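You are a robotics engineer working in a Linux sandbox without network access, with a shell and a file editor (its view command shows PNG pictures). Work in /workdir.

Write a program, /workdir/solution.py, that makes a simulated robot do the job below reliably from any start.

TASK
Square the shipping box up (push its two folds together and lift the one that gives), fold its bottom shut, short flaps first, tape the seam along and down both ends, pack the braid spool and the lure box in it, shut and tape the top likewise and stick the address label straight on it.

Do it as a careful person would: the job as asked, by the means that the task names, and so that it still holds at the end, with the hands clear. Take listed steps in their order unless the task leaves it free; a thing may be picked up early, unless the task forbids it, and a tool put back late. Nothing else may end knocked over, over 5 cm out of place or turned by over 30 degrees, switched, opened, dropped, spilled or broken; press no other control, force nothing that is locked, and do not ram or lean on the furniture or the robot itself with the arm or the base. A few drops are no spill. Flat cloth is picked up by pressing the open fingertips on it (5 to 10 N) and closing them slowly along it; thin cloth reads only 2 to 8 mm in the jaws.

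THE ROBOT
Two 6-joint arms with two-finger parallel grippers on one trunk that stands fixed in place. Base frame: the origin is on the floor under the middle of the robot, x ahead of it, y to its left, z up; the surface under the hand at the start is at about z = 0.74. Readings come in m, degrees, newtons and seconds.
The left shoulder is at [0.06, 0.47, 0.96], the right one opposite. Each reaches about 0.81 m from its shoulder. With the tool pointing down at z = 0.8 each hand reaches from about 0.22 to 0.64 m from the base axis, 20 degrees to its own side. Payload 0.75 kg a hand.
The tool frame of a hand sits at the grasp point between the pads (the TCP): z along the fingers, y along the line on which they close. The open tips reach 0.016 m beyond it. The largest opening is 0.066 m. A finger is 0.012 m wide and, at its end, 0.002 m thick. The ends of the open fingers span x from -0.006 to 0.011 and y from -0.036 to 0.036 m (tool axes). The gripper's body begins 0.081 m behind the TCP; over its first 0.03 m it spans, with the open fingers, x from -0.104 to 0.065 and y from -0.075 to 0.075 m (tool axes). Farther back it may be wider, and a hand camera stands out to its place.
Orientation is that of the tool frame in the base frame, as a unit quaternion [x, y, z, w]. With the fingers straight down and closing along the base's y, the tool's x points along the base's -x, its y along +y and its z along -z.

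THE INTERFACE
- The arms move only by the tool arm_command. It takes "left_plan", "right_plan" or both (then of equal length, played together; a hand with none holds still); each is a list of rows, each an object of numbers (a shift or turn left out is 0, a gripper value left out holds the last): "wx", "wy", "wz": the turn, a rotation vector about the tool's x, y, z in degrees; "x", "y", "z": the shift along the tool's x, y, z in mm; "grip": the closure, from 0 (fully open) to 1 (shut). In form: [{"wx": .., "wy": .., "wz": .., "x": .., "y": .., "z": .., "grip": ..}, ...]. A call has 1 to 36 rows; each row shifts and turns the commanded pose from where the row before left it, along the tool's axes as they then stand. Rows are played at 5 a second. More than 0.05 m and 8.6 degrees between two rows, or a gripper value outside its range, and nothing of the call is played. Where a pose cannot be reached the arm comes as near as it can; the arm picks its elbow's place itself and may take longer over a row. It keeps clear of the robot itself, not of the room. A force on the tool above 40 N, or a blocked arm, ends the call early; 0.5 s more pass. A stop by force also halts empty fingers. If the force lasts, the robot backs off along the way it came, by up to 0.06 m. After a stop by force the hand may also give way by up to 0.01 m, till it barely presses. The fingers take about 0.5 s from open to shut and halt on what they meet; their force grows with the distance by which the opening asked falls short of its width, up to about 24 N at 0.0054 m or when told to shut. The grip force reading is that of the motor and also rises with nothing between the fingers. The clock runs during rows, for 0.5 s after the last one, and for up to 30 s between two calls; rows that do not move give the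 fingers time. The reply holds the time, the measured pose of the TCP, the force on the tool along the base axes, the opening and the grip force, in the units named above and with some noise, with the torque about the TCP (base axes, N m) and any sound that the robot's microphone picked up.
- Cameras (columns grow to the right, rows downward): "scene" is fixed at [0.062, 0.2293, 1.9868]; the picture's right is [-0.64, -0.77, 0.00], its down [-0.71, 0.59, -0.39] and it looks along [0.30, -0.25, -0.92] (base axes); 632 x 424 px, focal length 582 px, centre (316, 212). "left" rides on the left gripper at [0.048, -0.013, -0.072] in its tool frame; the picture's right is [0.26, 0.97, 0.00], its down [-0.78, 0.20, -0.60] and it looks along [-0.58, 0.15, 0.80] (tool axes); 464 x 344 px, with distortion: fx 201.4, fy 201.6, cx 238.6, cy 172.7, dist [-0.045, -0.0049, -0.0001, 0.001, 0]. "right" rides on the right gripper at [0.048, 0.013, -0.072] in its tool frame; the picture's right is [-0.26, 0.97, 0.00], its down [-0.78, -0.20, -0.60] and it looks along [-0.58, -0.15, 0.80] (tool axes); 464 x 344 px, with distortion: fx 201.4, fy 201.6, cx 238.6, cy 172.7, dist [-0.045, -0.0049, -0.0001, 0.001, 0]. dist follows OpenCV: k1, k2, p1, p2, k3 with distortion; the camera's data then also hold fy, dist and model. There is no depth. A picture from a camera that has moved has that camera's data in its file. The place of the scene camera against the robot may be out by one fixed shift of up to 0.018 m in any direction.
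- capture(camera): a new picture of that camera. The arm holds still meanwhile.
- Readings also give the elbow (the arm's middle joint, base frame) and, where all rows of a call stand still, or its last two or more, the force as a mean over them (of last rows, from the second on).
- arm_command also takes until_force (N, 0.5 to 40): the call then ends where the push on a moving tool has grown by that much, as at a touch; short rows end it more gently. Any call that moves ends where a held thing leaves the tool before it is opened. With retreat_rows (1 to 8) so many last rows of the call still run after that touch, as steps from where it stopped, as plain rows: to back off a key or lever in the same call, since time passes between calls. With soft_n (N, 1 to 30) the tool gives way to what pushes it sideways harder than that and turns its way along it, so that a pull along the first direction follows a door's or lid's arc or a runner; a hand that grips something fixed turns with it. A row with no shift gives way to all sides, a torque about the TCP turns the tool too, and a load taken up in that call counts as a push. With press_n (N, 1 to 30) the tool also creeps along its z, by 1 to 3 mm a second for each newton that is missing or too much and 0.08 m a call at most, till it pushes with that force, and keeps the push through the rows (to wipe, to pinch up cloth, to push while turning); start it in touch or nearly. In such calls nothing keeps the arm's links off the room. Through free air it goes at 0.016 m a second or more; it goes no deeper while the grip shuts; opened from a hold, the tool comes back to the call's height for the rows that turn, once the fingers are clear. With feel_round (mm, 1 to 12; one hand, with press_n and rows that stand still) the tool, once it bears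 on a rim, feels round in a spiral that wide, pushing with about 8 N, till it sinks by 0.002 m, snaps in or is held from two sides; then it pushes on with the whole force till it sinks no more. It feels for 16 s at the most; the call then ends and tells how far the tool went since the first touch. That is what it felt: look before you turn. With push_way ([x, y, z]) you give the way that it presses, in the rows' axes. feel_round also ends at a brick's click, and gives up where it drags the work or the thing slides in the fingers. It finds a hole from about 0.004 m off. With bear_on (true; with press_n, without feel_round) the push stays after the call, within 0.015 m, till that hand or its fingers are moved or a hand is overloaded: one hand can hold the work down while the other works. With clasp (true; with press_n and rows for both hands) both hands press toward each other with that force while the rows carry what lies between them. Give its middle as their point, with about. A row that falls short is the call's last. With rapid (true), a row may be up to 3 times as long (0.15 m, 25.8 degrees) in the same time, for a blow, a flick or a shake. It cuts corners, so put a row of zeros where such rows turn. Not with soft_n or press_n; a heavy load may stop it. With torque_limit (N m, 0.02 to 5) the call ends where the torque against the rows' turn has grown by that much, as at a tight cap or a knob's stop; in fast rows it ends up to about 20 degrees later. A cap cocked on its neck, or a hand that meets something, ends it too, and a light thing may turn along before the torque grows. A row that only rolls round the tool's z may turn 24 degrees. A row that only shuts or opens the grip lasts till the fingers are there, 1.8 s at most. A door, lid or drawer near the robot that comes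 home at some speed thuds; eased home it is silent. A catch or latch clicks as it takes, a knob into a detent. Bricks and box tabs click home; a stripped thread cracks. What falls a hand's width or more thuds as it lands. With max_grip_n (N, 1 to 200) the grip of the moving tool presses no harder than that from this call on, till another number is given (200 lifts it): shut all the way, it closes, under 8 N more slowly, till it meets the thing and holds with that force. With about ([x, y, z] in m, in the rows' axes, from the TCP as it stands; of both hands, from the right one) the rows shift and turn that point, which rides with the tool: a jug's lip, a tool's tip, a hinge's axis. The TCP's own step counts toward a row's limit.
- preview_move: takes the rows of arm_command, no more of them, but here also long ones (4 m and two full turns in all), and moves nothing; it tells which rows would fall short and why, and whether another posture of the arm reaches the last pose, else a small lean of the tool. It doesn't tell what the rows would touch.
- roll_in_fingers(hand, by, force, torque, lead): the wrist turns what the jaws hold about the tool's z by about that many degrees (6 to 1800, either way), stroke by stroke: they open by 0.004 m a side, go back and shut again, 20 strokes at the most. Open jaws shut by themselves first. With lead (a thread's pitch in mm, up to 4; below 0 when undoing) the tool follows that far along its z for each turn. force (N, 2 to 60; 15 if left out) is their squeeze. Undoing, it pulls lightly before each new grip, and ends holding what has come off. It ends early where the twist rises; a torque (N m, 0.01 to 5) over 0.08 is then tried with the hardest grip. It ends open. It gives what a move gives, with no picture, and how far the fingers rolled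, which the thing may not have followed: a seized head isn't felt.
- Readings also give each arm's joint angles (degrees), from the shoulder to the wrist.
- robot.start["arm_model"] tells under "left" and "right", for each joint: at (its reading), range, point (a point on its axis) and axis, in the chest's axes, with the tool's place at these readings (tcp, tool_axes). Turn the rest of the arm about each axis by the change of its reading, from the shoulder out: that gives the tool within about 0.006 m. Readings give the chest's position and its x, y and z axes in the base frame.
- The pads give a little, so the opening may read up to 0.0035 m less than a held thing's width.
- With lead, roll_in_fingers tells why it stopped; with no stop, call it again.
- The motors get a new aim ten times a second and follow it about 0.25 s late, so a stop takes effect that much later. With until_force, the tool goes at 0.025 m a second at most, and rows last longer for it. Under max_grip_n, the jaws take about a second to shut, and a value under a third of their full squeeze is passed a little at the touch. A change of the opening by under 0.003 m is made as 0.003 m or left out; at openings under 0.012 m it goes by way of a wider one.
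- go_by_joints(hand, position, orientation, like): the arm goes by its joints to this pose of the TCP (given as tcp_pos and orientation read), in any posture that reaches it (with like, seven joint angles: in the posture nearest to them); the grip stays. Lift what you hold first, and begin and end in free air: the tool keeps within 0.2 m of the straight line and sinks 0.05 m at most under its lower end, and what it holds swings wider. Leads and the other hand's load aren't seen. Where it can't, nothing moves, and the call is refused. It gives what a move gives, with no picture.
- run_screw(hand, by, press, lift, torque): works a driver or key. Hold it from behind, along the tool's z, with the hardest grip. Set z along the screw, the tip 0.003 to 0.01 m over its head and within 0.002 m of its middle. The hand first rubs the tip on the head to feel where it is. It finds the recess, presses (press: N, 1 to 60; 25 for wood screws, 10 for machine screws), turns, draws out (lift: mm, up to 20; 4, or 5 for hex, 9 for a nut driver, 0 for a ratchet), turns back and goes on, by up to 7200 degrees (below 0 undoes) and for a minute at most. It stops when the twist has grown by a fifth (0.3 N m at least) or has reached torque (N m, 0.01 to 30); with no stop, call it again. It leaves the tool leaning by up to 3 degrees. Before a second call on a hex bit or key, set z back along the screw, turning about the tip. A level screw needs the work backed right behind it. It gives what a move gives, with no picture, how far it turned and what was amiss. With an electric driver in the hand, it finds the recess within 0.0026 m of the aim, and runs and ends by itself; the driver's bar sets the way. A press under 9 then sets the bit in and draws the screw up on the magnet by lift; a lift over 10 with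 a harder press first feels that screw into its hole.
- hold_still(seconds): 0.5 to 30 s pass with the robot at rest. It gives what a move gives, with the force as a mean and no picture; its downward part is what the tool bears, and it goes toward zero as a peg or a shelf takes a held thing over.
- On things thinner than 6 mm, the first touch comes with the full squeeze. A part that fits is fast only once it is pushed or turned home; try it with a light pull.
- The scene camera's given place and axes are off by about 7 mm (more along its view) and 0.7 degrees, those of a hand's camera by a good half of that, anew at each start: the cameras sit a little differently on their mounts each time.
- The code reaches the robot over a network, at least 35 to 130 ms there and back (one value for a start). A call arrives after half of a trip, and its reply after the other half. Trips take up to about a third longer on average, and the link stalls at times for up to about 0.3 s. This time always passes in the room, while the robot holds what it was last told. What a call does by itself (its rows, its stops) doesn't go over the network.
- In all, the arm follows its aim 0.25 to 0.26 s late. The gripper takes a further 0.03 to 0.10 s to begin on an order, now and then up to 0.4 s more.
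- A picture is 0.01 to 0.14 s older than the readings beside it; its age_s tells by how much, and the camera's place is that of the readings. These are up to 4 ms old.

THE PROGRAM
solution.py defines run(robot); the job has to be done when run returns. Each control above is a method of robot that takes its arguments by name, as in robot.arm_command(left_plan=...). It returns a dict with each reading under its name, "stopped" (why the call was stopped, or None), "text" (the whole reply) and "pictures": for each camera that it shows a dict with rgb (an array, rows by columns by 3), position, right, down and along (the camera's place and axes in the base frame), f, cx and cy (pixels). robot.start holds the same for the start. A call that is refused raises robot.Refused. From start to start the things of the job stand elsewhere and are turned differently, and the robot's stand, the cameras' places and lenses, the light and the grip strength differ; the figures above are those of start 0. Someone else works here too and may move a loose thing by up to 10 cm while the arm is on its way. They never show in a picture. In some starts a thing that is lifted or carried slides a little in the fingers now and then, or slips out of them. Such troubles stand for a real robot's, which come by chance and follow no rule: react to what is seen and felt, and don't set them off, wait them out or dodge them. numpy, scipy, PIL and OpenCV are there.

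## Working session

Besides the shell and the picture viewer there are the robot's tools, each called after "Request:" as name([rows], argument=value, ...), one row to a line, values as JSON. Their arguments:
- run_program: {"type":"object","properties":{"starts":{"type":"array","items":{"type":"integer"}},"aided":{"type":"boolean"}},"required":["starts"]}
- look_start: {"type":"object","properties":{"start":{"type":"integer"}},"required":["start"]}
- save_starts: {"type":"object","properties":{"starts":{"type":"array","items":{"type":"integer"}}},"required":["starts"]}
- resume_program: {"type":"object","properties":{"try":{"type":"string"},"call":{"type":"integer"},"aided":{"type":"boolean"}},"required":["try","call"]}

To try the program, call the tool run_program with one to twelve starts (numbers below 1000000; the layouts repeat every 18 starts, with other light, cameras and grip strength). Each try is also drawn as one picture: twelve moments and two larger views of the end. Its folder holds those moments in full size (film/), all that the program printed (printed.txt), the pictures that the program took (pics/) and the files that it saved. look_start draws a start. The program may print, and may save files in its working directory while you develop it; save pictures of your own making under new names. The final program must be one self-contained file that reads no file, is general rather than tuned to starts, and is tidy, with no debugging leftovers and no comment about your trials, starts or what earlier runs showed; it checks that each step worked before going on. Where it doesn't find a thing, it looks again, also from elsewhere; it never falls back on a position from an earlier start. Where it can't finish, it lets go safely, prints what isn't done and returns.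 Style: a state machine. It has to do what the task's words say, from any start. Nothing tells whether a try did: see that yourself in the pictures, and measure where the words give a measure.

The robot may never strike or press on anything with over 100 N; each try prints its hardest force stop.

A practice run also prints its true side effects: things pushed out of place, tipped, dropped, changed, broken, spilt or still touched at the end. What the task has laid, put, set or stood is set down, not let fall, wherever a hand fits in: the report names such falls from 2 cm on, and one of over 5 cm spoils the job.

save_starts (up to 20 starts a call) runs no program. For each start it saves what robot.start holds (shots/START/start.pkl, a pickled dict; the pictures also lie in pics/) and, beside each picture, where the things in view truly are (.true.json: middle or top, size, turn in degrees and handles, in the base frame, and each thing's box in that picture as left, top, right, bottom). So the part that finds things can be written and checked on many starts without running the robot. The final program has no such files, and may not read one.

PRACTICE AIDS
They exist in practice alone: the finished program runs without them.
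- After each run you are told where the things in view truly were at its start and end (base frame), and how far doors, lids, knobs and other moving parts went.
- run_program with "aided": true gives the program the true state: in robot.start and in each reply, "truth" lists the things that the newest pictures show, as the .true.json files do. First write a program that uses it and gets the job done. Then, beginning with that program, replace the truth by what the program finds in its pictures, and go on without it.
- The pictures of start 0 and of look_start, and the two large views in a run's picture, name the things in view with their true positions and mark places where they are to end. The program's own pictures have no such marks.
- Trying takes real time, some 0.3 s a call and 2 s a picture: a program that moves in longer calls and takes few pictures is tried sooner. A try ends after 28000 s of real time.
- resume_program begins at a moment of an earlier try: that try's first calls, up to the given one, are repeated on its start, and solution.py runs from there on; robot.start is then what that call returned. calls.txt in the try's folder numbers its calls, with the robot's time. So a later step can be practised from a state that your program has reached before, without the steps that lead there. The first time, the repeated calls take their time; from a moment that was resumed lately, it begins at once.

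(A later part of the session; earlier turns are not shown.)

```bash
cd /workdir; cat src/d_job.py | sed -n 1,520p
```

```text
# ----------------------------------------------------------------------------------- the job

# The joint angles from which each hand's camera looks at the flat box for the calibration.
SURVEY = {'left': ((-61, -2, 123, -14, 19, 8), (-63, 18, 97, 18, 23, 107), (-82, 41, 57, 41, 61, 147),
                   (-37, 37, 58, -25, 66, 123), (-45, 39, 54, -35, 84, -4), (-31, 38, 67, -56, 75, -26),
                   (-44, 1, 127, -110, 19, -94), (-82, 39, 60, 30, 63, -91)),
          'right': ((67, -28, 148, -53, 51, -31), (57, -9, 125, -35, 44, -105), (77, 38, 63, -51, 105, -92),
                    (83, 35, 64, -30, 89, 142), (17, 34, 69, 35, 91, 86), (-14, -26, 150, 66, 48, 133),
                    (37, -43, 149, 18, 36, 53), (9, -26, 147, 55, 54, -2))}
FLAT_Z, BOTTOM_UP_Z, TOP_UP_Z = 0.747, 0.876, 0.793
WORK_YAW = -35
PACK_PLACE = V(0.36, -0.09, TOP_UP_Z)
LABEL_ASIDE = 0.041
MOST_VISITS = 7
OWN_FLAP = {'left': FRONT, 'right': BACK}

STEPS = ('square the box up', 'fold the bottom shut', 'tape the bottom', 'pack the box',
         'fold the top shut', 'tape the top', 'stick the label on')

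# Where the job goes on once the hands are free again after trouble in a state, if not in that state itself.
AFTER_TROUBLE = {
    'place_blank': 'find_box', 'push_folds': 'check_open', 'lift_fold': 'check_open', 'check_open': 'find_box',
    'pinch_flap': 'check_open', 'lift_blank': 'find_box',
    'take_front_flap': 'find_box', 'open_box': 'find_box', 'check_square': 'find_box', 'turn_over': 'find_box',
    'place_box': 'find_box', 'place_item': 'place_box', 'fold_short_flaps': 'shut_end', 'fold_long_flaps': 'shut_end',
    'hold_flaps': 'check_tape', 'fetch_gun': 'return_gun', 'start_tape': 'return_gun', 'finish_tape': 'return_gun',
    'put_item_back': 'place_box', 'make_room': 'pick_label'}

# An item is gripped `offset` from its middle, and set down `along` the box with the hand at a `tilt` to the far wall.
Item = namedtuple('Item', 'name thing width symmetry offset along tilt')
ITEMS = (Item('lure box', LURE, 0.045, 180, 0.03, 0.046, 8), Item('braid spool', SPOOL, 0.056, 15, 0.003, -0.014, 0))


def spread(place=0.0, height=0.0, yaw=0.0, tilt=0.0, corner=0.0, flaps=0.0):
    return np.r_[place, place, height, yaw, tilt, tilt, corner, np.broadcast_to(flaps, 4), np.zeros(4)]


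class Job:
    """The state machine: each state does one step, checks it, and returns the next state."""

    def __init__(self, robot):
        self.body = Body(robot)
        self.eyes = Eyes(self.body)
        self.box, self.end = Box((0.42, -0.17, FLAT_Z), FLAT, 2), 0
        self.work, self.overbend = V(0.39, -0.115, 0), 144
        self.pictures = self.hanging = self.picked = None
        self.gun_home = self.held = self.seat = self.aside = self.level = None
        self.gun_astray, self.packed, self.slant = False, 0, 0.0
        self.bearing, self.way_back = (), []
        self.state, self.failed, self.done, self.visits = 'survey', None, 0, {}

    def run(self):
        while self.state:
            key = self.state, self.end + self.packed
            self.visits[key] = self.visits.get(key, 0) + 1
            self.state = self.step(self.state) if self.visits[key] <= MOST_VISITS else self.give_up()
        undone = STEPS[self.done:] + ('put the tape gun back',) * self.gun_astray
        print('Not done: ' + ', '.join(undone) if undone else 'The box is packed, taped and labelled.')

    def step(self, state):
        try:
            return getattr(self, state)()
        except (Trouble, self.body.robot.Refused) as trouble:
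            print(f'Trouble in {state}: {trouble}')
            if state != 'recover':
                self.failed = state
            return 'recover'

    def tries(self, state=None):
        return self.visits.get((state or self.state, self.end + self.packed), 0)

    # ---- getting out of trouble

    def recover(self):
        """Sets down and lets go what the hands bear, and takes them up into free air."""
        body = self.body
        way_back, self.way_back = self.way_back, []
        if way_back and self.pinches_card('right'):
            self.park('left')
            body.play(right=way_back)
        for _ in range(25):
            landed = [body.lag(hand)[2] > 0.007 or hand_points(body.want(hand))[:, 2].min() < TABLE + 0.015
                      for hand in self.bearing]
            if any(landed) or not self.bearing:
                break
            body.shift(0.005, **dict.fromkeys(self.bearing, -0.01 * Z))
        body.relax(*HANDS)
        for hand in HANDS:
            astride = self.failed == 'pinch_flap' and hand == 'right'
            if astride or (self.pinches_card(hand) and self.failed != 'lay_label'):
                self.release_flaps(hand)
            elif hand in self.bearing:
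                body.move(rows=8, grip={hand: 0}, max_grip_n=200, **{hand: backed(body.want(hand), 0.005)})
        self.bearing = ()
        low = [hand for hand in HANDS if steps_between(body.want(hand), PARK[hand], 0.05, 20) > 1]
        if low:
            lift = np.clip(1.14 - min(body.want(hand)[0][2] for hand in low), 0, 0.12)
            clear = {hand: shifted(backed(body.want(hand), 0.03), lift * Z) for hand in low}
            body.move(0.015, **{hand: within_reach(hand, pose) for hand, pose in clear.items()})
        for hand in HANDS:
            body.reset(hand)
        return AFTER_TROUBLE.get(self.failed, self.failed)

    def give_up(self):
        self.failed = None
        self.step('recover')
        if self.holds_gun():
            self.step('return_gun')
        self.step('leave')

    def leave(self):
        self.park(*HANDS)

    def find_box(self):
        """Seeks the box in each posture that it can have now, and goes on from the one that it has."""
        if self.done < 3:
            flat = Box((0.42, -0.16, FLAT_Z), FLAT, 2)
            guesses = {'place_blank': flat, 'check_open': flat.opened(40),
                       'check_square': Box((0.40, -0.11, BOTTOM_UP_Z), rot(Z, -15) @ STANDING)}
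        else:
            guesses = {'place_box': Box(PACK_PLACE, STANDING, flaps=[0] * 4 + [90] * 4)}
        self.overlook(V(*self.box.middle[:2], BOTTOM_UP_Z) + rot(Z, 120 * self.tries()) @ (0.02 * X))
        pictures, found = self.eyes.take('scene', *HANDS), {}
        for state, guess in guesses.items():
            start, _ = guess.shape().search(pictures, guess.values(), 0.2, 55)
            spreads = spread(0.02, yaw=5, corner=8 * (guess.corner > 2))
            x, share, _ = guess.shape().fit(pictures, start, spreads, (20, 12, 6, 3, 3))
            found[state] = share, guess.changed(x)
        state = max(found, key=lambda state: found[state][0])
        if found[state][0] < 0.45:
            return 'find_box'
        self.box = found[state][1]
        self.park(*HANDS)
        return state

    # ---- looking

    def see_box(self, cameras, *guesses, search=True, scan=(), **spreads):
        """Fits the box to new pictures; where it isn't as any guess has it, seeks it round the best one.
        The flaps named in `scan` are tried at all angles."""
        pictures, spreads = self.eyes.take(*cameras), spread(**spreads)
        fits = {guess: guess.shape().fit(pictures, guess.values(), spreads, (20, 12, 6, 3, 3))
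                for guess in guesses or [self.box]}
        guess, (x, share, _) = max(fits.items(), key=lambda pair: pair[1][1])
        shape = guess.shape()
        if share < 0.7 and search:
            start, _ = shape.search(pictures, guess.values(), 0.13, 40)
            elsewhere = shape.fit(pictures, start, spreads)
            if elsewhere[1] > max(share + 0.08, 0.4):
                x, share, _ = elsewhere
        for flap in scan:
            options = [x] + [np.where(np.arange(15) == 7 + flap, angle, x) for angle in range(-50, 91, 10)]
            x = max(options, key=lambda option: shape.evidence(pictures, option) + 3 * (option is x))
        if scan:
            x, share, _ = shape.fit(pictures, x, spreads, (8, 4, 3))
        if share < 0.4 and len(cameras) == 3:
            raise Trouble('the box is not seen')
        self.box, self.pictures = guess if share < 0.35 else guess.changed(x), pictures
        return self.box

    def take_past_box(self, *cameras):
        """Pictures of things that the box may hide in part."""
        pictures = self.eyes.take(*cameras)
        for picture in pictures:
            picture.screens = joined(picture.screens, self.box.panels())
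        return pictures

    def box_has_moved(self, *cameras):
        before = self.box
        return not self.see_box(['scene', *cameras], place=0.01, yaw=3).near(before, 0.012, 5)

    def overlook(self, middle):
        target = middle + 0.04 * Z
        left = look('left', target, facing(unit(V(-0.3, 1, 0)), 28), 0.36)
        right = look('right', target, facing(unit(V(-0.1, -1, 0)), 10), 0.38)
        self.body.swing(target[2] + 0.13, left=within_reach('left', left), right=right)

    def inspect(self, scan=range(4)):
        """Looks at the standing box from three sides."""
        self.overlook(self.box.middle)
        flaps = [6 * (flap in scan) for flap in range(4)]
        return self.see_box(['scene', *HANDS], scan=scan, place=0.015, yaw=5, corner=4, flaps=flaps)

    def look_left(self):
        """Pictures of the table's left part, from another place at each try."""
        target = (V(0.42, 0.16, 0.76), V(0.36, 0.26, 0.76), V(0.40, 0.06, 0.76))[(self.tries() - 1) % 3]
        self.body.swing(0.97, {'left': 0}, left=look('left', target, facing(unit(V(-0.5, 1, 0)), 8), 0.36, 18))
        return self.take_past_box('left', 'scene')

    def look_right(self):
        viewpoint = (V(0.5, -0.47, 1.03), V(0.47, -0.57, 1.03), V(0.47, -0.38, 1.03))[(self.tries() - 1) % 3]
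        self.body.swing(0.95, {'right': 0}, right=(viewpoint, lean(-X, 8, rot(Z, -165) @ DOWN)))
        return self.take_past_box('right', 'scene')

    def park(self, *hands):
        self.body.swing(**{hand: PARK[hand] for hand in hands})

    # ---- squaring up

    def survey(self):
        body, eyes = self.body, self.eyes
        for hand in HANDS:
            body.reset(hand, PARK[hand])
        body.grip(left=0, right=0)
        pictures = eyes.take('scene')
        for hand in HANDS:
            for joints in SURVEY[hand]:
                body.swing(0.92, **{hand: fk(hand, joints)[:2]})
                pictures += eyes.take(hand)
            self.park(hand)
        pictures += eyes.take('scene')
        shape, values = self.box.shape(), self.box.values()
        found = [shape.search([picture], values, 0.18, 35) for picture in (pictures[0], pictures[-1])]
        if min(contrast for _, contrast in found) < 0.4:
            found = [shape.search(pictures, values, 0.18, 35)] * 2
        first, last = (self.box.changed(x) for x, _ in found)
        if not first.near(last, 0.02, 8):
            return 'survey'
        self.box, share = eyes.calibrate(pictures, last)
        for hand in HANDS:
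            body.reset(hand, PARK[hand])
        return 'place_blank' if share > 0.75 else 'survey'

    def place_blank(self):
        """Slides the flat box to where the hands have room at both its folds."""
        body = self.body
        solids = obstacles(self.look_left(), LURE, SPOOL, LABEL) + obstacles(self.look_right(), GUN)
        box = self.see_box(['scene', *HANDS], place=0.02, yaw=4)
        goal = push_place(box, joined(TRUNK, *solids), 0.008 + 0.004 * self.tries())
        if box.near(goal, 0.007, 3):
            return 'push_folds'
        aside = np.clip(-0.185 - min(box.middle[1], goal.middle[1]), 0, 0.06)

        def holds(z):
            return {hand: blank_hold(hand, box, aside, z) for hand in HANDS}
        body.swing(0.85, dict.fromkeys(HANDS, 1), **holds(0.12))
        if self.box_has_moved(*HANDS):
            return 'place_blank'
        body.move(**holds(0.02))
        for hand in HANDS:
            body.press(hand, -5 * Z)
        body.move(0.004, **holds(0.005))
        way = box.way_to(goal, 0.006, 1.5) + [goal] * 3
        body.track(**{hand: [blank_hold(hand, on_way, aside, 0.005) for on_way in way] for hand in HANDS})
        body.relax(*HANDS)
        body.shift(0.015, **dict.fromkeys(HANDS, 0.1 * Z))
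        box = self.see_box(['scene', *HANDS], goal, place=0.02, yaw=4)
        return 'push_folds' if box.near(goal, 0.012, 6) else 'place_blank'

    def push_folds(self):
        """Sets the fingertips down beside both folds, and pushes those together."""
        body = self.body

        def hands(up):
            return {hand: fold_push(hand, self.box, 0.006, up) for hand in HANDS}
        body.swing(self.box.middle[2] + 0.1, dict.fromkeys(HANDS, 0), **hands(0.11))
        if self.box_has_moved(*HANDS):
            return 'check_open'
        body.move(**hands(0.07))
        body.settle(*HANDS)
        for up in (0.05, 0.03, 0.012):
            body.move(0.008, **hands(up))
            if max(np.linalg.norm(body.lag(hand)) for hand in HANDS) > 0.008:
                body.move(**hands(0.11))
                return 'check_open'
        body.move(0.003, **hands(-0.001))
        return 'lift_fold'

    def squeeze(self, force, across):
        self.body.press('left', -force * across)
        self.body.press('right', force * across)

    def lift_fold(self):
        """Lifts the right fold as it gives, while the left one slides toward it, till the box is square.
        Then it lets the box spring back as far as it will."""
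        body, box = self.body, self.box
        up = 0 if box.corner > 2 else (0.003, 0.004)[(self.tries() - 1) % 2] + body.lag('right')[2]
        reached, more = box.corner, 0.0

        def push(corner, force, out=0.0):
            """Gives how far the fingertips are apart, and how far the folds should be."""
            self.box = pushed_open(slid(box, reached), corner)
            apart = self.box.on_front(0, 0.12) - self.box.on_back(0, -0.12)
            self.squeeze(force, unit(apart))
            body.move(rows=8 if corner < 15 else 5, left=fold_push('left', self.box, out),
                      right=fold_push('right', self.box, out, up + 0.003 * sind(corner)))
            tips = [p + R @ TIP_EDGE for p, R in map(body.pose, HANDS)]
            return np.linalg.norm([tips[0] - tips[1], apart], axis=1)
        push(reached, 0, 0.005)
        body.settle('right', within=0.0008)
        push(reached, 4)
        shut = push(reached, 9)
        follows = shut[0] > shut[1] - 0.02
        while follows and reached < 94:
            reached = min(reached + (4 if reached < 5 else 6), 94)
            gave, due = shut - push(reached, np.interp(reached, (30, 90), (10, 3)) + more)
            more = np.clip(more + 70 * (due - gave), -2, 2)
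            follows = 0.5 * due - 0.0025 < gave < due + 0.03
        body.wait(5)
        rest = max(box.corner, reached - 45)
        for part in np.linspace(0, 1, 7)[1:]:
            push(reached + part * (rest - reached), 1.5 * (1 - part))
        push(max(box.corner, rest - 6), 0, 0.008)
        body.move(0.015, **{hand: shifted(backed(body.want(hand), 0.03), 0.06 * Z) for hand in HANDS})
        return 'check_open'

    def check_open(self):
        self.overlook(self.box.middle + 0.05 * Z)
        box = self.see_box(['scene', *HANDS], *map(self.box.opened, (2, 20, 35, 50)), place=0.015, yaw=4, corner=5)
        if box.corner < 7:
            self.box = box.opened(2)
            return 'place_blank'
        room = clearance(hand_points(astride_flap(box)), TRUNK)
        return 'pinch_flap' if box.corner > 26 and room > 0.009 else 'push_folds'

    def pinch_flap(self):
        """Pinches the back flap, which now stands clear of the table."""
        body, astride = self.body, astride_flap(self.box)
        body.swing(0.93, right=backed(astride, 0.042))
        body.move(0.01, right=astride)
        body.move(rows=3, right=back_pinch(self.box, 35))
        body.grip(right=1)
        if self.pinches_card('right'):
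            return 'lift_blank'
        self.release_flaps('right')
        return 'check_open'

    def pinches_card(self, hand):
        return 0.001 < self.body.opening(hand) < 0.0055

    def check_pinch(self, *hands):
        if not all(map(self.pinches_card, hands)):
            raise Trouble('a flap has slipped out of the fingers')

    def lift_blank(self):
        """Tips the box up on its far end and lets it hang from the right hand."""
        body, box = self.body, self.box
        body.swing(0.95, {'left': 0.1}, left=look('left', V(0.39, -0.04, 0.94), facing(Y, 20), 0.33))
        far, path = box.on_front(0.136, 0), []
        for angle in range(5, 61, 5):
            tilted = box.moved(box.middle, box.axes @ rot(Y, angle))
            tilted.middle += far + angle * V(-0.0014, 0.0008, 0.0006) - tilted.on_front(0.136, 0)
            path.append(back_pinch(tilted, max(35 - angle, 0)))
        self.box = self.hanging = box.moved((0.40, -0.10, 0.925), STANDING, box.corner + 11)
        path += [back_pinch(on_way, 0) for on_way in tilted.way_to(self.hanging, 0.015, 4)]
        body.play(right=path)
        self.way_back = path[::-1]
        body.settle('right')
        return 'take_front_flap'

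    def take_front_flap(self):
        """Pinches the front flap, leaning as far as keeps the two hands apart."""
        body = self.body
        body.wait(1)
        self.check_pinch('right')
        box = self.see_box(['scene', 'left'], self.hanging, search=False, place=0.01, height=0.01, yaw=4, tilt=6,
                           corner=5)
        viewpoint, pinch = body.want('left'), front_pinch(box, clear_splay(box))
        astride = front_pinch(box, 5)[0], pinch[1]
        body.swing(1.06, left=backed(astride, 0.055))
        body.move(0.01, left=astride)
        body.move(rows=4, grip={'left': 1}, left=pinch)
        body.grip(left=1)
        if self.pinches_card('left'):
            return 'open_box'
        self.release_flaps('left')
        body.swing(1.06, {'left': 0.1}, left=viewpoint)
        return 'take_front_flap'

    def open_box(self):
        """Bends the corners past square, so that they stay square, and sets the box down."""
        box = self.box
        self.bearing, self.way_back = HANDS, []
        upright = box.moved((0.39, -0.12, 0.915), rot(Z, -20) @ STANDING, 90)
        bent = upright.moved(upright.middle, corner=self.overbend)
        self.pinch_along(box.way_to(upright, angle=2) + upright.way_to(bent, angle=2))
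        self.body.wait(8)
        goal = upright.moved(self.work + 0.897 * Z, rot(Z, WORK_YAW) @ STANDING)
        down = goal.moved(self.work + BOTTOM_UP_Z * Z)
        self.pinch_along(bent.way_to(upright, angle=4) + upright.way_to(goal) + goal.way_to(down, 0.004))
        self.release_flaps(*HANDS)
        self.box, self.bearing = down, ()
        return 'check_square'

    def pinch_along(self, boxes):
        self.check_pinch(*HANDS)
        self.body.play(left=[front_pinch(box, clear_splay(box)) for box in boxes],
                       right=[back_pinch(box, 12) for box in boxes])

    def take_flaps(self, *hands):
        """Pinches the long flaps of the standing box, and tells whether the hands have them."""
        body = self.body
        pinches = {hand: flap_pinch(hand, self.box, -self.box.flaps[OWN_FLAP[hand]]) for hand in hands}
        body.swing(self.box.middle[2] + 0.16, dict.fromkeys(hands, 0.2),
                   **{hand: backed(pinches[hand], 0.055) for hand in hands})
        body.move(0.012, **pinches)
        body.grip(**dict.fromkeys(hands, 1))
        if all(map(self.pinches_card, hands)):
            return True
        self.release_flaps(*hands)
        return False

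    def release_flaps(self, *hands):
        self.body.grip(**dict.fromkeys(hands, 0.4))
        self.body.move(0.02, **{hand: backed(self.body.want(hand), 0.055) for hand in hands})

    def move_box(self, goal, *hands):
        """Takes the open box by its long flaps to another place on the table."""
        box = self.box
        if self.take_flaps(*hands):
            up = [one.moved(one.middle + 0.004 * Z) for one in (box, goal)]
            way = box.way_to(up[0]) + up[0].way_to(up[1], 0.008) + up[1].way_to(goal)
            self.body.play(**{hand: [flap_pinch(hand, on_way, -box.flaps[OWN_FLAP[hand]]) for on_way in way]
                              for hand in hands})
            self.release_flaps(*hands)
            self.box = goal

    def check_square(self):
        box = self.inspect([FRONT, BACK])
        if abs(box.corner - 90) < 8:
            self.done = 1
            return 'fold_short_flaps'
        self.overbend = 144 + 4 * self.tries() if box.corner < 90 else 44 - 4 * self.tries()
        return 'open_box' if self.take_flaps(*HANDS) else 'check_square'

    # ---- shutting an end

    def shut_end(self):
        return 'fold_short_flaps' if self.inspect().flaps[FRONT] < 25 else 'fold_long_flaps'

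    def fold_short_flaps(self):
        """Folds both short flaps in, past level, and holds them there till they have taken the bend."""
        body, box = self.body, self.box
        goal = box.moved(self.work + box.middle[2] * Z, rot(Z, WORK_YAW) @ STANDING)
        if not box.near(goal, 0.02, 7):
            self.move_box(goal, *HANDS)
            self.inspect()
            return 'fold_short_flaps'
        paths = {'left': short_sweep(box.rim(), -1), 'right': short_sweep(box.rim(), 1)}
        body.swing(box.middle[2] + 0.16, dict.fromkeys(HANDS, 1),
                   **{hand: shifted(path[0], 0.06 * Z) for hand, path in paths.items()})
        if self.box_has_moved():
            return 'shut_end'
        body.move(0.015, **{hand: path[0] for hand, path in paths.items()})
        body.play(**paths)
        body.wait(15)
        body.play(**{hand: path[::-2][:12] + [shifted(path[10], 0.06 * Z)] for hand, path in paths.items()})
        self.box.flaps[[FAR, NEAR]] = 85
        box = self.inspect()
        return 'fold_long_flaps' if min(box.flaps[[FAR, NEAR]]) > 55 else 'fold_short_flaps'

    def fold_long_flaps(self):
        """Folds the front flap as the right hand holds the box, then the back one; the left hand keeps both down."""
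        body, box = self.body, self.box
        rim, splay = box.rim(), -box.flaps[BACK]
        front = rim[1][:, 1]
        if splay < 12:
            body.swing(rim[0][2] + 0.11, {'right': 0.5}, right=back_brace(rim, 0.12))
            body.move(0.012, right=back_brace(rim, -0.007))
        elif self.take_flaps('right'):
            body.move(0.004, right=flap_pinch('right', box, min(splay, 20)))
        else:
            self.inspect()
            return 'fold_long_flaps'
        start = shifted(long_push(rim, 1, min(box.flaps[FRONT], 0) - 10), 0.015 * front)
        body.swing(rim[0][2] + 0.11, {'left': 1}, left=shifted(start, 0.05 * Z))
        body.move(0.015, left=start)
        body.move(0.01, left=long_push(rim, 1, 0))
        body.track(2, left=[long_push(rim, 1, fold) for fold in np.r_[np.linspace(5, 92, 18), 92, 92]])
        body.relax('left')
        body.move(rows=8, left=long_push(rim, 1, 90, -0.016))
        if splay < 12:
            body.move(0.015, right=back_brace(rim, 0.11))
        else:
            bend_upright = *range(16, -18, -4), *[-17] * 10, -12, -8, -4, 0
            body.play(right=[flap_pinch('right', box, angle) for angle in bend_upright])
            self.release_flaps('right')
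        start = shifted(long_push(rim, -1, -10), -0.02 * front)
        body.move(right=shifted(start, 0.07 * Z), grip={'right': 1})
        body.move(0.02, right=start)
        body.track(right=[long_push(rim, -1, fold) for fold in np.linspace(-4, 93, 18)])
        body.relax('right')
        body.move(rows=5, right=long_push(rim, -1, 90, -0.004))
        body.shift(0.012, left=0.025 * front + 0.07 * Z)
        self.straddle_flaps(0.02)
        body.shift(right=0.05 * (Z - front))
        body.swing(rim[0][2] + 0.06, {'right': 0}, right=PARK['right'])
        box.flaps[:4] = 90
        return 'check_flaps'

    def hold_flaps(self):
        self.park('right')
        self.straddle_flaps(0)
        self.box.flaps[:4] = 90
        return 'check_flaps'

    def check_flaps(self):
        """Both long flaps are down if the left fingertips lie at the rim's height on either side of the seam."""
        m, S = self.see_box(['scene'], place=0.01, yaw=4).rim()
        p, R = self.body.pose('left')
        _, across, up = S.T @ (p + R @ TIP - m)
        if abs(across) < 0.024 and abs(up) < 0.016:
            self.done = 2 + 3 * self.end
            return 'fetch_gun'
        self.body.relax('left')
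        self.body.shift(0.015, left=0.08 * Z)
        return 'hold_flaps'

    def straddle_flaps(self, across):
        """The open left hand comes down on both long flaps."""
        body, rim = self.body, self.box.rim()
        body.swing(rim[0][2] + 0.06, {'left': 0}, left=straddle(rim, across, 0.07))
        body.track(left=[straddle(rim, 0.9 * across * k, 0.05 * k) for k in np.linspace(1, 0, 11)])
        body.move(rows=3, left=straddle(rim, 0, -0.01))

    # ---- taping

    def fetch_gun(self):
```

```bash
cd /workdir; cat src/d_job.py | sed -n 520,934p
```

```text
    def fetch_gun(self):
        """Takes the gun by its handle and raises that in a light grip, till the gun rests against the palm."""
        body = self.body
        body.relax('right')
        middle, shift, yaw = REGION[GUN]
        gun, share = GUN.find(self.look_right(), middle, shift, yaw if self.tries() < 3 else 180)
        if share < 0.35:
            return 'fetch_gun'
        body.swing(0.84, right=backed(gun_grip(grippable(gun), 0), 0.09))
        near, share = GUN.refit(self.eyes.take('right'), gun)
        if share < 0.45 or steps_between(gun, near, 0.02, 10) > 1:
            return 'fetch_gun'
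        gun = grippable(near)
        self.gun_home = self.gun_home or gun
        self.held = self.seat = V(0.009, 0, -0.003), gun_tool(np.eye(3), 42).T
        body.move(right=backed(gun_grip(gun, 0), 0.05))
        body.settle('right')
        body.move(0.015, right=gun_grip(gun, 0))
        body.grip(10, right=1)
        if not self.holds_gun():
            body.grip(200, right=0)
            body.shift(right=0.1 * Z)
            return 'fetch_gun'
        body.press('right', 2 * Z)
        body.play(right=[gun_grip(gun, raised) for raised in range(3, 55, 3)])
        body.grip(200, right=1)
        body.press('right', 4 * Z)
        body.move(right=(V(0.40, -0.48, 1.07), body.want('right')[1]))
        if not self.holds_gun():
            return 'fetch_gun'
        return 'return_gun' if self.gun_astray else 'start_tape'

    def holds_gun(self):
        return 0.017 < self.body.opening('right') < 0.029

    def gun_pose(self, along, up, tilt, flex=0.0):
        """The hand's pose that puts the roller at a place over the seam's line, if the gun gives by `flex` degrees."""
        m, S = self.box.rim()
        R = gun_axes(S, tilt - flex) @ self.held[1].T
        return m + S @ V(along, self.aside, up) - gun_axes(S, tilt) @ ROLLER - R @ self.held[0], R

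    def roll(self, along, up, tilt, push=(0, 0), flex=0.0, step=0.008, across=0.002):
        """Steers the roller to a place on the seam's line, pushing with so many newtons along that and upward."""
        m, S = self.box.rim()
        p, R = self.gun_pose(along, up, tilt, flex)
        grip, G = R @ self.held[0], R @ self.held[1]
        self.body.exert('right', (S @ V(push[0], 0, push[1]), grip + G @ ROLLER), (4 * Z, grip + G @ V(0.07, 0.01, 0)))
        self.body.move(step, 3, right=(p, R))
        p, R = self.body.pose('right')
        off = (p + R @ (self.held[0] + self.held[1] @ ROLLER) - m) @ S[:, 1]
        self.aside = np.clip(self.aside - 0.6 * (off - across), -0.015, 0.028)

    def see_roller(self, *cameras):
        """Where the roller is from the middle of the seam. Also renews how the gun sits in the hand;
        by the hand's own camera alone only where it has clearly slid."""
        pictures = self.eyes.take('right') + self.take_past_box(*cameras)
        p, R = pictures[0].tool
        spreads = (0.004, 0.001, 0.003, 5, 1, 6) if cameras else (0.002, 0.001, 0.0005, 5, 0.3, 2)
        (origin, G), _ = GUN.fit(pictures, (p + R @ self.held[0], R @ self.held[1]), spreads, (30, 16, 8, 4, 3))
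        if not self.holds_gun():
            raise Trouble('the gun is not in the hand')
        held = R.T @ (origin - p), frame_y(R.T @ G[:, 2] * V(1, 0, 1), -Y)
        if cameras:
            self.seat = held
        slipped = np.linalg.norm(held[0] - self.seat[0]) > 0.006 or held[1][2, 0] < self.seat[1][2, 0] - 0.055
        self.held = held if slipped else self.seat
        m, S = self.box.rim()
        return S.T @ (origin + G @ ROLLER - m)

    def start_tape(self):
        """Sticks the tape on the far end, and rolls it up that and over the edge."""
        self.aside = 0.0
        self.body.swing(0.9, right=self.gun_pose(0.16, 0.035, 0))
        self.see_roller('left')
        self.roll(0.165, -0.015, -10, step=0.015)
        self.see_roller('left')
        self.roll(0.155, -0.05, -15, step=0.015)
        self.brace(3)
        rips, more = self.body.rips, 0
        for up, tilt, laid in ((-0.048, -14, 0), (-0.042, -12, 1), (-0.022, -7, 2), (0, 0, 2)):
            for more in range(more, 5):
                self.roll(0.136, up, tilt, (-3.3 - 0.6 * more, 0), 6.5 + more)
                if self.body.rips >= rips + laid:
                    break
        wall, _, height = self.see_roller('left')
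        self.box.middle += np.clip(wall - 0.129, -0.02, 0) * self.box.rim()[1][:, 0]
        while height < 0.008 and up < 0.05:
            up += np.clip(0.012 - height, 0.005, 0.015)
            self.roll(0.133, up, 2, (-1.5, 0), 3)
            height = self.see_roller('left')[2]
        self.brace(0)
        for along in (0.101, 0.088, 0.075):
            self.level, up = 0.014, up + 0.004
            self.roll(along, up, 0)
            self.roll(along - 0.004, self.level, 0, (0, -5))
            self.roll_on(0.07, 0)
            if self.see_roller('left')[0] < 0.098:
                return 'finish_tape'
        raise Trouble('the roller does not get over the edge')

    def brace(self, force):
        """The left hand pushes along the seam, against the gun."""
        self.body.press('left', force * self.box.rim()[1][:, 0] - 2.3 * abs(force) * Z)
        self.body.move(rows=4, left=self.body.want('left'))

    def roll_on(self, along, tilt):
        self.level += np.clip(self.body.lag('right')[2], -0.004, 0.004)
        self.roll(along, self.level, tilt, (0, -5))

    def finish_tape(self):
        """The left hand moves aside; the gun goes on along the seam and down the near end, and cuts the tape."""
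        body = self.body
        rim = self.box.rim()
        body.relax('left')
        body.shift(0.012, left=rim[1] @ V(-0.01, 0, 0.05))
        body.move(left=side_hold(rim, 0.03))
        body.move(0.01, left=side_hold(rim, -0.008))
        self.see_box(['scene'], place=0.008, yaw=3)
        for along, tilt in ((0.04, 10), (0, 18), (-0.04, 24), (-0.08, 30), (-0.112, 42)):
            self.roll_on(along, tilt)
            if along in (0, -0.08):
                self.see_roller()
        self.aside += 0.004
        self.roll(-0.124, self.level - 0.004, 52, (0, -3))
        self.roll(-0.135, -0.002, 60, (0, -2))
        rips, push = body.rips, 1.8
        self.roll(-0.136, -0.016, 66, (1.2, -1), across=0.005)
        self.brace(-2)
        for up, laid in ((-0.016, 1), (-0.026, 2), (-0.037, 2), (-0.047, 3), (-0.053, 3)):
            for push in np.arange(push, 4.01, 0.44):
                self.roll(-0.139 + 0.003 * push, up, 68, (push, 0), across=0.005 * push - 0.004)
                if body.rips >= rips + laid:
                    break
        for along, up, tilt in ((-0.17, -0.045, 58), (-0.19, -0.005, 35), (-0.22, 0.065, 15)):
            self.roll(along, up, tilt)
        return 'return_gun'

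    def return_gun(self):
        """Sets the gun's nose down where it lay, and lowers the handle in a light grip."""
        body, home = self.body, self.gun_home
        body.relax('left')
        body.shift(0.015, left=0.05 * Z)
        body.swing(self.box.middle[2] + 0.1, left=PARK['left'])
        if not self.holds_gun():
            return 'check_gun' if home else 'check_tape'
        body.press('right', 4 * Z)
        self.aside = -0.2
        if body.want('right')[0][0] < 0.3:
            body.move(right=self.gun_pose(-0.1, 0.06, 0))
        if body.want('right')[0][1] > -0.35:
            body.move(right=self.gun_pose(0.1, max(0.04, 0.95 - self.box.rim()[0][2]), 0))
        body.swing(0.9, right=(V(0.40, -0.48, 1.07), gun_tool(home[1], 90)))
        self.see_roller()
        tip = self.held[1].T @ (TIP - self.held[0])
        raised = math.degrees(math.asin(self.held[1][2, 0]))
        body.move(right=backed(gun_grip(home, raised, tip), 0.02))
        body.press('right', 2 * Z)
        body.move(0.006, right=gun_grip(home, raised, tip))
        body.grip(10, right=1)
        body.play(right=[gun_grip(home, angle, tip) for angle in np.linspace(raised, 0, 17)])
        body.relax('right')
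        body.grip(200, right=0)
        body.shift(right=0.1 * Z)
        return 'check_gun'

    def check_gun(self):
        self.body.relax('right')
        self.body.swing(self.box.middle[2] + 0.12, {'right': 0}, right=backed(gun_grip(self.gun_home, 0), 0.1))
        gun, share = GUN.refit(self.eyes.take('right'), self.gun_home)
        self.gun_astray = bool(share < 0.5 or steps_between(self.gun_home, gun, 0.025, 14) > 1)
        return 'fetch_gun' if self.gun_astray and self.tries() < 4 else 'check_tape'

    def check_tape(self):
        rim = self.box.rim()
        self.body.swing(rim[0][2] + 0.1, dict.fromkeys(HANDS, 0), **{hand: end_look(hand, rim) for hand in HANDS})
        box = self.see_box(['scene', *HANDS], scan=[FRONT, BACK], place=0.015, yaw=5, flaps=(4, 0, 4, 0))
        places = [(along, 0) for along in np.linspace(-0.1, 0.1, 6)]
        places += itertools.product((-0.122, 0.122), (0.014, 0.03, 0.047)[:3 if self.tries('finish_tape') < 3 else 2])
        if all([tape_shown(self.pictures, box.rim(), *place) for place in places]):
            box.flaps[:4], self.done = 90, 3 + 3 * self.end
            return 'pick_label' if self.end else 'turn_over'
        return 'hold_flaps'

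    # ---- packing

    def turn_over(self):
        """Clasps the box between the two hands, lifts it, turns it over and sets it down on its bottom."""
        body, box = self.body, self.box
        start, high, end = box.middle - 0.019 * Z, V(0.38, -0.04, 0.99), PACK_PLACE + 0.019 * Z
        low = V(max(start[0], 0.38), *start[1:])
        keys = np.array([(*start, box.yaw(), 0, 36, min(32 + 300 * (low - start)[0], 42)), (*low, -15, 0, 34, 4),
                         (*low + 0.02 * Z, -15, 0, 30, 0), (*low + 0.09 * Z, -12, 0, 10, 0),
                         (*high, 0, 0, 0, 0), (*high, 0, -90, 0, 0), (*high, 0, -180, 0, 0),
                         (*end + V(0, -0.025, 0.085), 0, -180, 0, 0), (*end + V(0, -0.025, 0.025), 0, -180, -30, 0),
                         (*end + 0.012 * Z, 0, -180, -36, -3), (*end - 0.004 * Z, 0, -180, -38, -8)])

        def hands(key, gap=0.0, up=0.0):
            return {hand: shifted(clasp(hand, key, gap), up * Z) for hand in HANDS}
        body.swing(1.0, dict.fromkeys(HANDS, 0), **hands(keys[0], 0.03, 0.09))
        if self.box_has_moved():
            return 'turn_over'
        body.move(**hands(keys[0], 0.025))
        body.move(0.006, **hands(keys[0]))
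        for first, last in zip([keys[0], *keys], keys):
            self.squeeze(6, rot(Z, last[3]) @ Y)
            path = [hands(key) for key in np.linspace(first, last, 11)[1:]]
            body.play(**{hand: [poses[hand] for poses in path] for hand in HANDS})
            self.bearing = HANDS
            if (body.lag('right') - body.lag('left')) @ rot(Z, last[3]) @ Y > 0.035:
                self.bearing = ()
                raise Trouble('the box is not between the hands')
        self.bearing = ()
        body.relax(*HANDS)
        body.move(rows=8, **hands(keys[-1]))
        body.move(0.008, **hands(keys[-1], 0.015, 0.005))
        body.move(**hands(keys[-1], 0.04, 0.15))
        self.box, self.end = Box(PACK_PLACE, STANDING, 180 - box.corner, [0] * 4 + [90] * 4), 1
        return 'place_box'

    def place_box(self):
        box = self.inspect()
        bottom_up = Box((*box.middle[:2], BOTTOM_UP_Z), box.axes, box.corner, [90] * 4 + [0] * 4)
        tape_on_top = all(tape_shown(self.pictures, bottom_up.rim(), along, 0) for along in (-0.06, -0.02, 0.02, 0.06))
        self.end = 0 if tape_on_top and not self.packed else 1
        if not self.end:
            self.box = bottom_up
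            return 'turn_over'
        goal = box.moved(PACK_PLACE, STANDING)
        if box.near(goal, 0.014, 8):
            self.park('right')
            return 'pick_item'
        self.move_box(goal, *HANDS)
        return 'place_box'

    def pick_item(self):
        body, item = self.body, ITEMS[self.packed]
        body.relax('left')
        pictures = self.look_left()
        place, share = item.thing.find(pictures, *REGION[item.thing])
        if share < 0.5:
            return 'look_inside' if self.tries() > 2 else 'pick_item'
        others = [later.thing for later in ITEMS[self.packed + 1:]]
        solids = [self.box.panels(), TRUNK] + obstacles(pictures, LABEL, *others)
        angles = roomiest(place, item.offset, item.symmetry, joined(*solids), 5 + 5 * self.tries())
        grip = item_grip(place, item.offset, *angles)
        body.swing(0.95, left=shifted(grip, 0.2 * Z))
        body.move(left=shifted(grip, 0.075 * Z))
        body.settle('left')
        near, share = item.thing.refit(self.take_past_box('left'), place)
        if share < 0.5 or steps_between(place, near, 0.015, 10) > 1:
            body.shift(left=0.125 * Z)
            return 'pick_item'
        self.picked = item_grip(near, item.offset, *angles)
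        body.move(left=shifted(self.picked, 0.045 * Z))
        body.settle('left')
        body.move(0.01, left=self.picked)
        if body.lag('left')[2] < 0.014:
            body.grip(12, left=1)
        if not self.holds(item):
            body.grip(left=0)
        body.press('left', Z)
        body.shift(0.02, left=0.22 * Z)
        return 'place_item' if self.holds(item) else 'place_box'

    def holds(self, item):
        return -0.014 < self.body.opening('left') - item.width < 0.004

    def place_item(self):
        body, item = self.body, ITEMS[self.packed]

        def over(z, leaning=25, across=-0.03):
            S = self.box.rim()[1]
            R = lean(-S[:, 0], item.tilt, facing(S[:, 1], leaning))
            return within_reach('left', at(self.box.middle + S @ V(item.along, across, z - TOP_UP_Z), R))
        self.bearing = ('left',)
        body.swing(0.96, left=over(0.975, 32, 0.06))
        if not self.see_box(['scene', 'left'], place=0.01, yaw=3).near(Box(PACK_PLACE, STANDING), 0.03, 15):
            return 'put_item_back'
        body.move(left=over(0.97, 35))
        body.move(0.015, left=over(0.9, 28))
        body.track(2, left=[over(z) for z in np.linspace(0.88, 0.764, 10)])
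        body.relax('left')
        held, down = self.holds(item), body.lag('left')[2] < 0.014
        if down:
            body.grip(200, left=1 - min(item.width + 0.011, 0.066) / 0.066)
        body.move(0.015, left=over(0.88))
        body.move(left=over(0.97, 30, 0))
        self.bearing = ()
        if not held:
            return 'look_inside'
        return self.next_item() if down else 'place_item'

    def put_item_back(self):
        body = self.body
        body.swing(0.96, left=shifted(self.picked, 0.22 * Z))
        body.move(0.015, left=self.picked)
        body.relax('left')
        body.grip(200, left=0)
        self.bearing = ()
        body.shift(left=0.22 * Z)
        return 'place_box'

    def next_item(self):
        self.packed += 1
        if self.packed < len(ITEMS):
            return 'pick_item'
        self.done = 4
        return 'shut_end'

    def look_inside(self):
        """Looks whether an item that has left the hand lies in the box."""
        thing, floor = ITEMS[self.packed].thing, V(*self.box.middle[:2], TABLE + 0.007)
        self.body.swing(0.97, dict.fromkeys(HANDS, 0), left=PARK['left'],
                        right=look('right', floor, facing(-Y, 0), 0.32, 30))
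        pictures = self.take_past_box('right', 'scene')
        self.park('right')
        (p, _), share = thing.find(pictures, floor, 0.09, REGION[thing][2])
        inside = (np.abs((p - floor) @ self.box.rim()[1]) < V(0.11, 0.075, 1)).all()
        return self.next_item() if share > 0.5 and inside else 'pick_item'

    # ---- labelling

    def pick_label(self):
        """Pinches the end of the label that stands out of the feeder, and draws the label off."""
        body = self.body
        self.park('right')
        label, share = LABEL.find(self.look_left(), *REGION[LABEL])
        if share < 0.5:
            return 'pick_label'

        def pinch(x, z):
            return label_pinch(label[0] + label[1] @ V(x - 0.057, 0, z), label[1][:, 0], 16, self.slant)
        self.slant = max(-10, heading(label[0] - SHOULDER['left']) + 18 - heading(label[1][:, 0]))
        room = min(clearance(hand_points(pinch(x, 0)), self.box.panels()) for x in (-0.035, -0.01, 0.014))
        if room < 0.02 and self.tries() < 3:
            return 'make_room'
        body.swing(0.9, {'left': 0.4}, left=pinch(-0.05, 0.07))
        near, share = LABEL.refit(self.eyes.take('left', 'scene'), label)
        if share < 0.4 or steps_between(label, near, 0.012, 8) > 1:
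            return 'pick_label'
        label = near
        body.move(left=pinch(-0.03, 0.008))
        body.settle('left')
        body.move(0.008, left=pinch(0.014, -0.001))
        body.grip(200, left=1)
        for x, z in ((-0.006, 0.007), (-0.026, 0.017), (-0.036, 0.06), (-0.036, 0.14)):
            body.move(0.01, left=pinch(x, z))
        return 'lay_label'

    def make_room(self):
        """Pushes the shut box away from the feeder."""
        body, rim = self.body, self.box.rim()
        body.swing(0.88, left=nudge(rim, 0.11, 0.04))
        body.move(0.015, left=nudge(rim, 0.105, -0.025))
        body.move(0.005, left=nudge(rim, 0.045, -0.025))
        body.move(0.015, left=nudge(rim, 0.08, 0.05))
        self.park('left')
        self.see_box(['scene'], self.box.moved(self.box.middle - 0.04 * rim[1][:, 1]), place=0.02, yaw=8)
        return 'pick_label'

    def lay_label(self):
        """Lines the label up with the seam and lays it beside that; the right hand pins it as the left lets go."""
        body = self.body
        m, S = rim = self.box.rim()
        aside, turned = LABEL_ASIDE, 0.0

        def over(along, up):
            return label_pinch(m + S @ V(along, aside, up), rot(Z, turned) @ S[:, 0], 20, self.slant)
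        body.swing(m[2] + 0.1, {'right': 0}, left=over(-0.04, 0.11), right=label_look(rim))
        m, S = rim = self.see_box(['scene', 'right'], place=0.01, yaw=3).rim()
        for _ in range(2):
            body.move(0.01, left=over(-0.025, 0.072))
            body.settle('left')
            hanging = rot(Z, turned) @ S @ rot(Y, 35)
            guess = m + S @ V(-0.025, aside, 0.072) + 0.043 * hanging[:, 0], hanging
            (p, R), share = LABEL.fit(self.eyes.take('right', 'scene'), guess, (0.006, 0.006, 0.003, 6, 4, 6),
                                      (16, 8, 4, 3))
            if share < 0.3:
                return 'pick_label'
            askew = heading(S.T @ R[:, 0])
            turned -= askew
            aside -= (p - m) @ S[:, 1] - 0.035 * sind(askew) - LABEL_ASIDE
        for along, up in ((-0.025, 0.07), (-0.028, 0.05), (-0.035, 0.03), (-0.04, 0.015), (-0.042, 0.008)):
            body.move(0.006, left=over(along, up))
        body.swing(m[2] + 0.06, {'right': 1}, right=dab(m + S @ V(0.03, LABEL_ASIDE, 0.05), S))
        body.move(0.008, right=dab(m + S @ V(0.03, LABEL_ASIDE, -0.005), S))
        body.grip(left=0.8)
        body.move(0.005, left=over(-0.08, 0.012))
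        body.move(left=over(-0.11, 0.07))
        return 'press_label'

    def see_label(self):
        """Where the label lies on the box, and whether it is straight and wholly on the top."""
        body, rim = self.body, self.box.rim()
        body.shift(0.015, right=0.04 * Z)
        body.swing(rim[0][2] + 0.06, dict.fromkeys(HANDS, 0), left=PARK['left'], right=label_look(rim))
        m, S = self.see_box(['scene', 'right'], place=0.01, yaw=3).rim()
        (p, R), share = LABEL.refit(self.pictures, (m + S @ V(0, LABEL_ASIDE, 0.002), S))
        return p, share > 0.5 and abs(heading(S.T @ R[:, 0])) < 5 and abs((p - m) @ S[:, 1]) < 0.05

    def press_label(self):
        body = self.body
        middle, _ = self.see_label()
        S = self.box.rim()[1]
        body.swing(middle[2] + 0.06, {'right': 1}, right=dab(middle + 0.03 * Z, S))
        for along, across in itertools.product((0, 0.042, -0.042), (0, 0.024, -0.024)):
            above, below = (dab(middle + S @ V(along, across, up), S) for up in (0.012, -0.009))
            body.play(right=[above] * 2 + line(above, below, 3) + [below] * 3 + line(below, above, 2) + [above])
        if self.see_label()[1]:
            self.done = len(STEPS)
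        return 'leave'


def run(robot):
    Job(robot).run()
```

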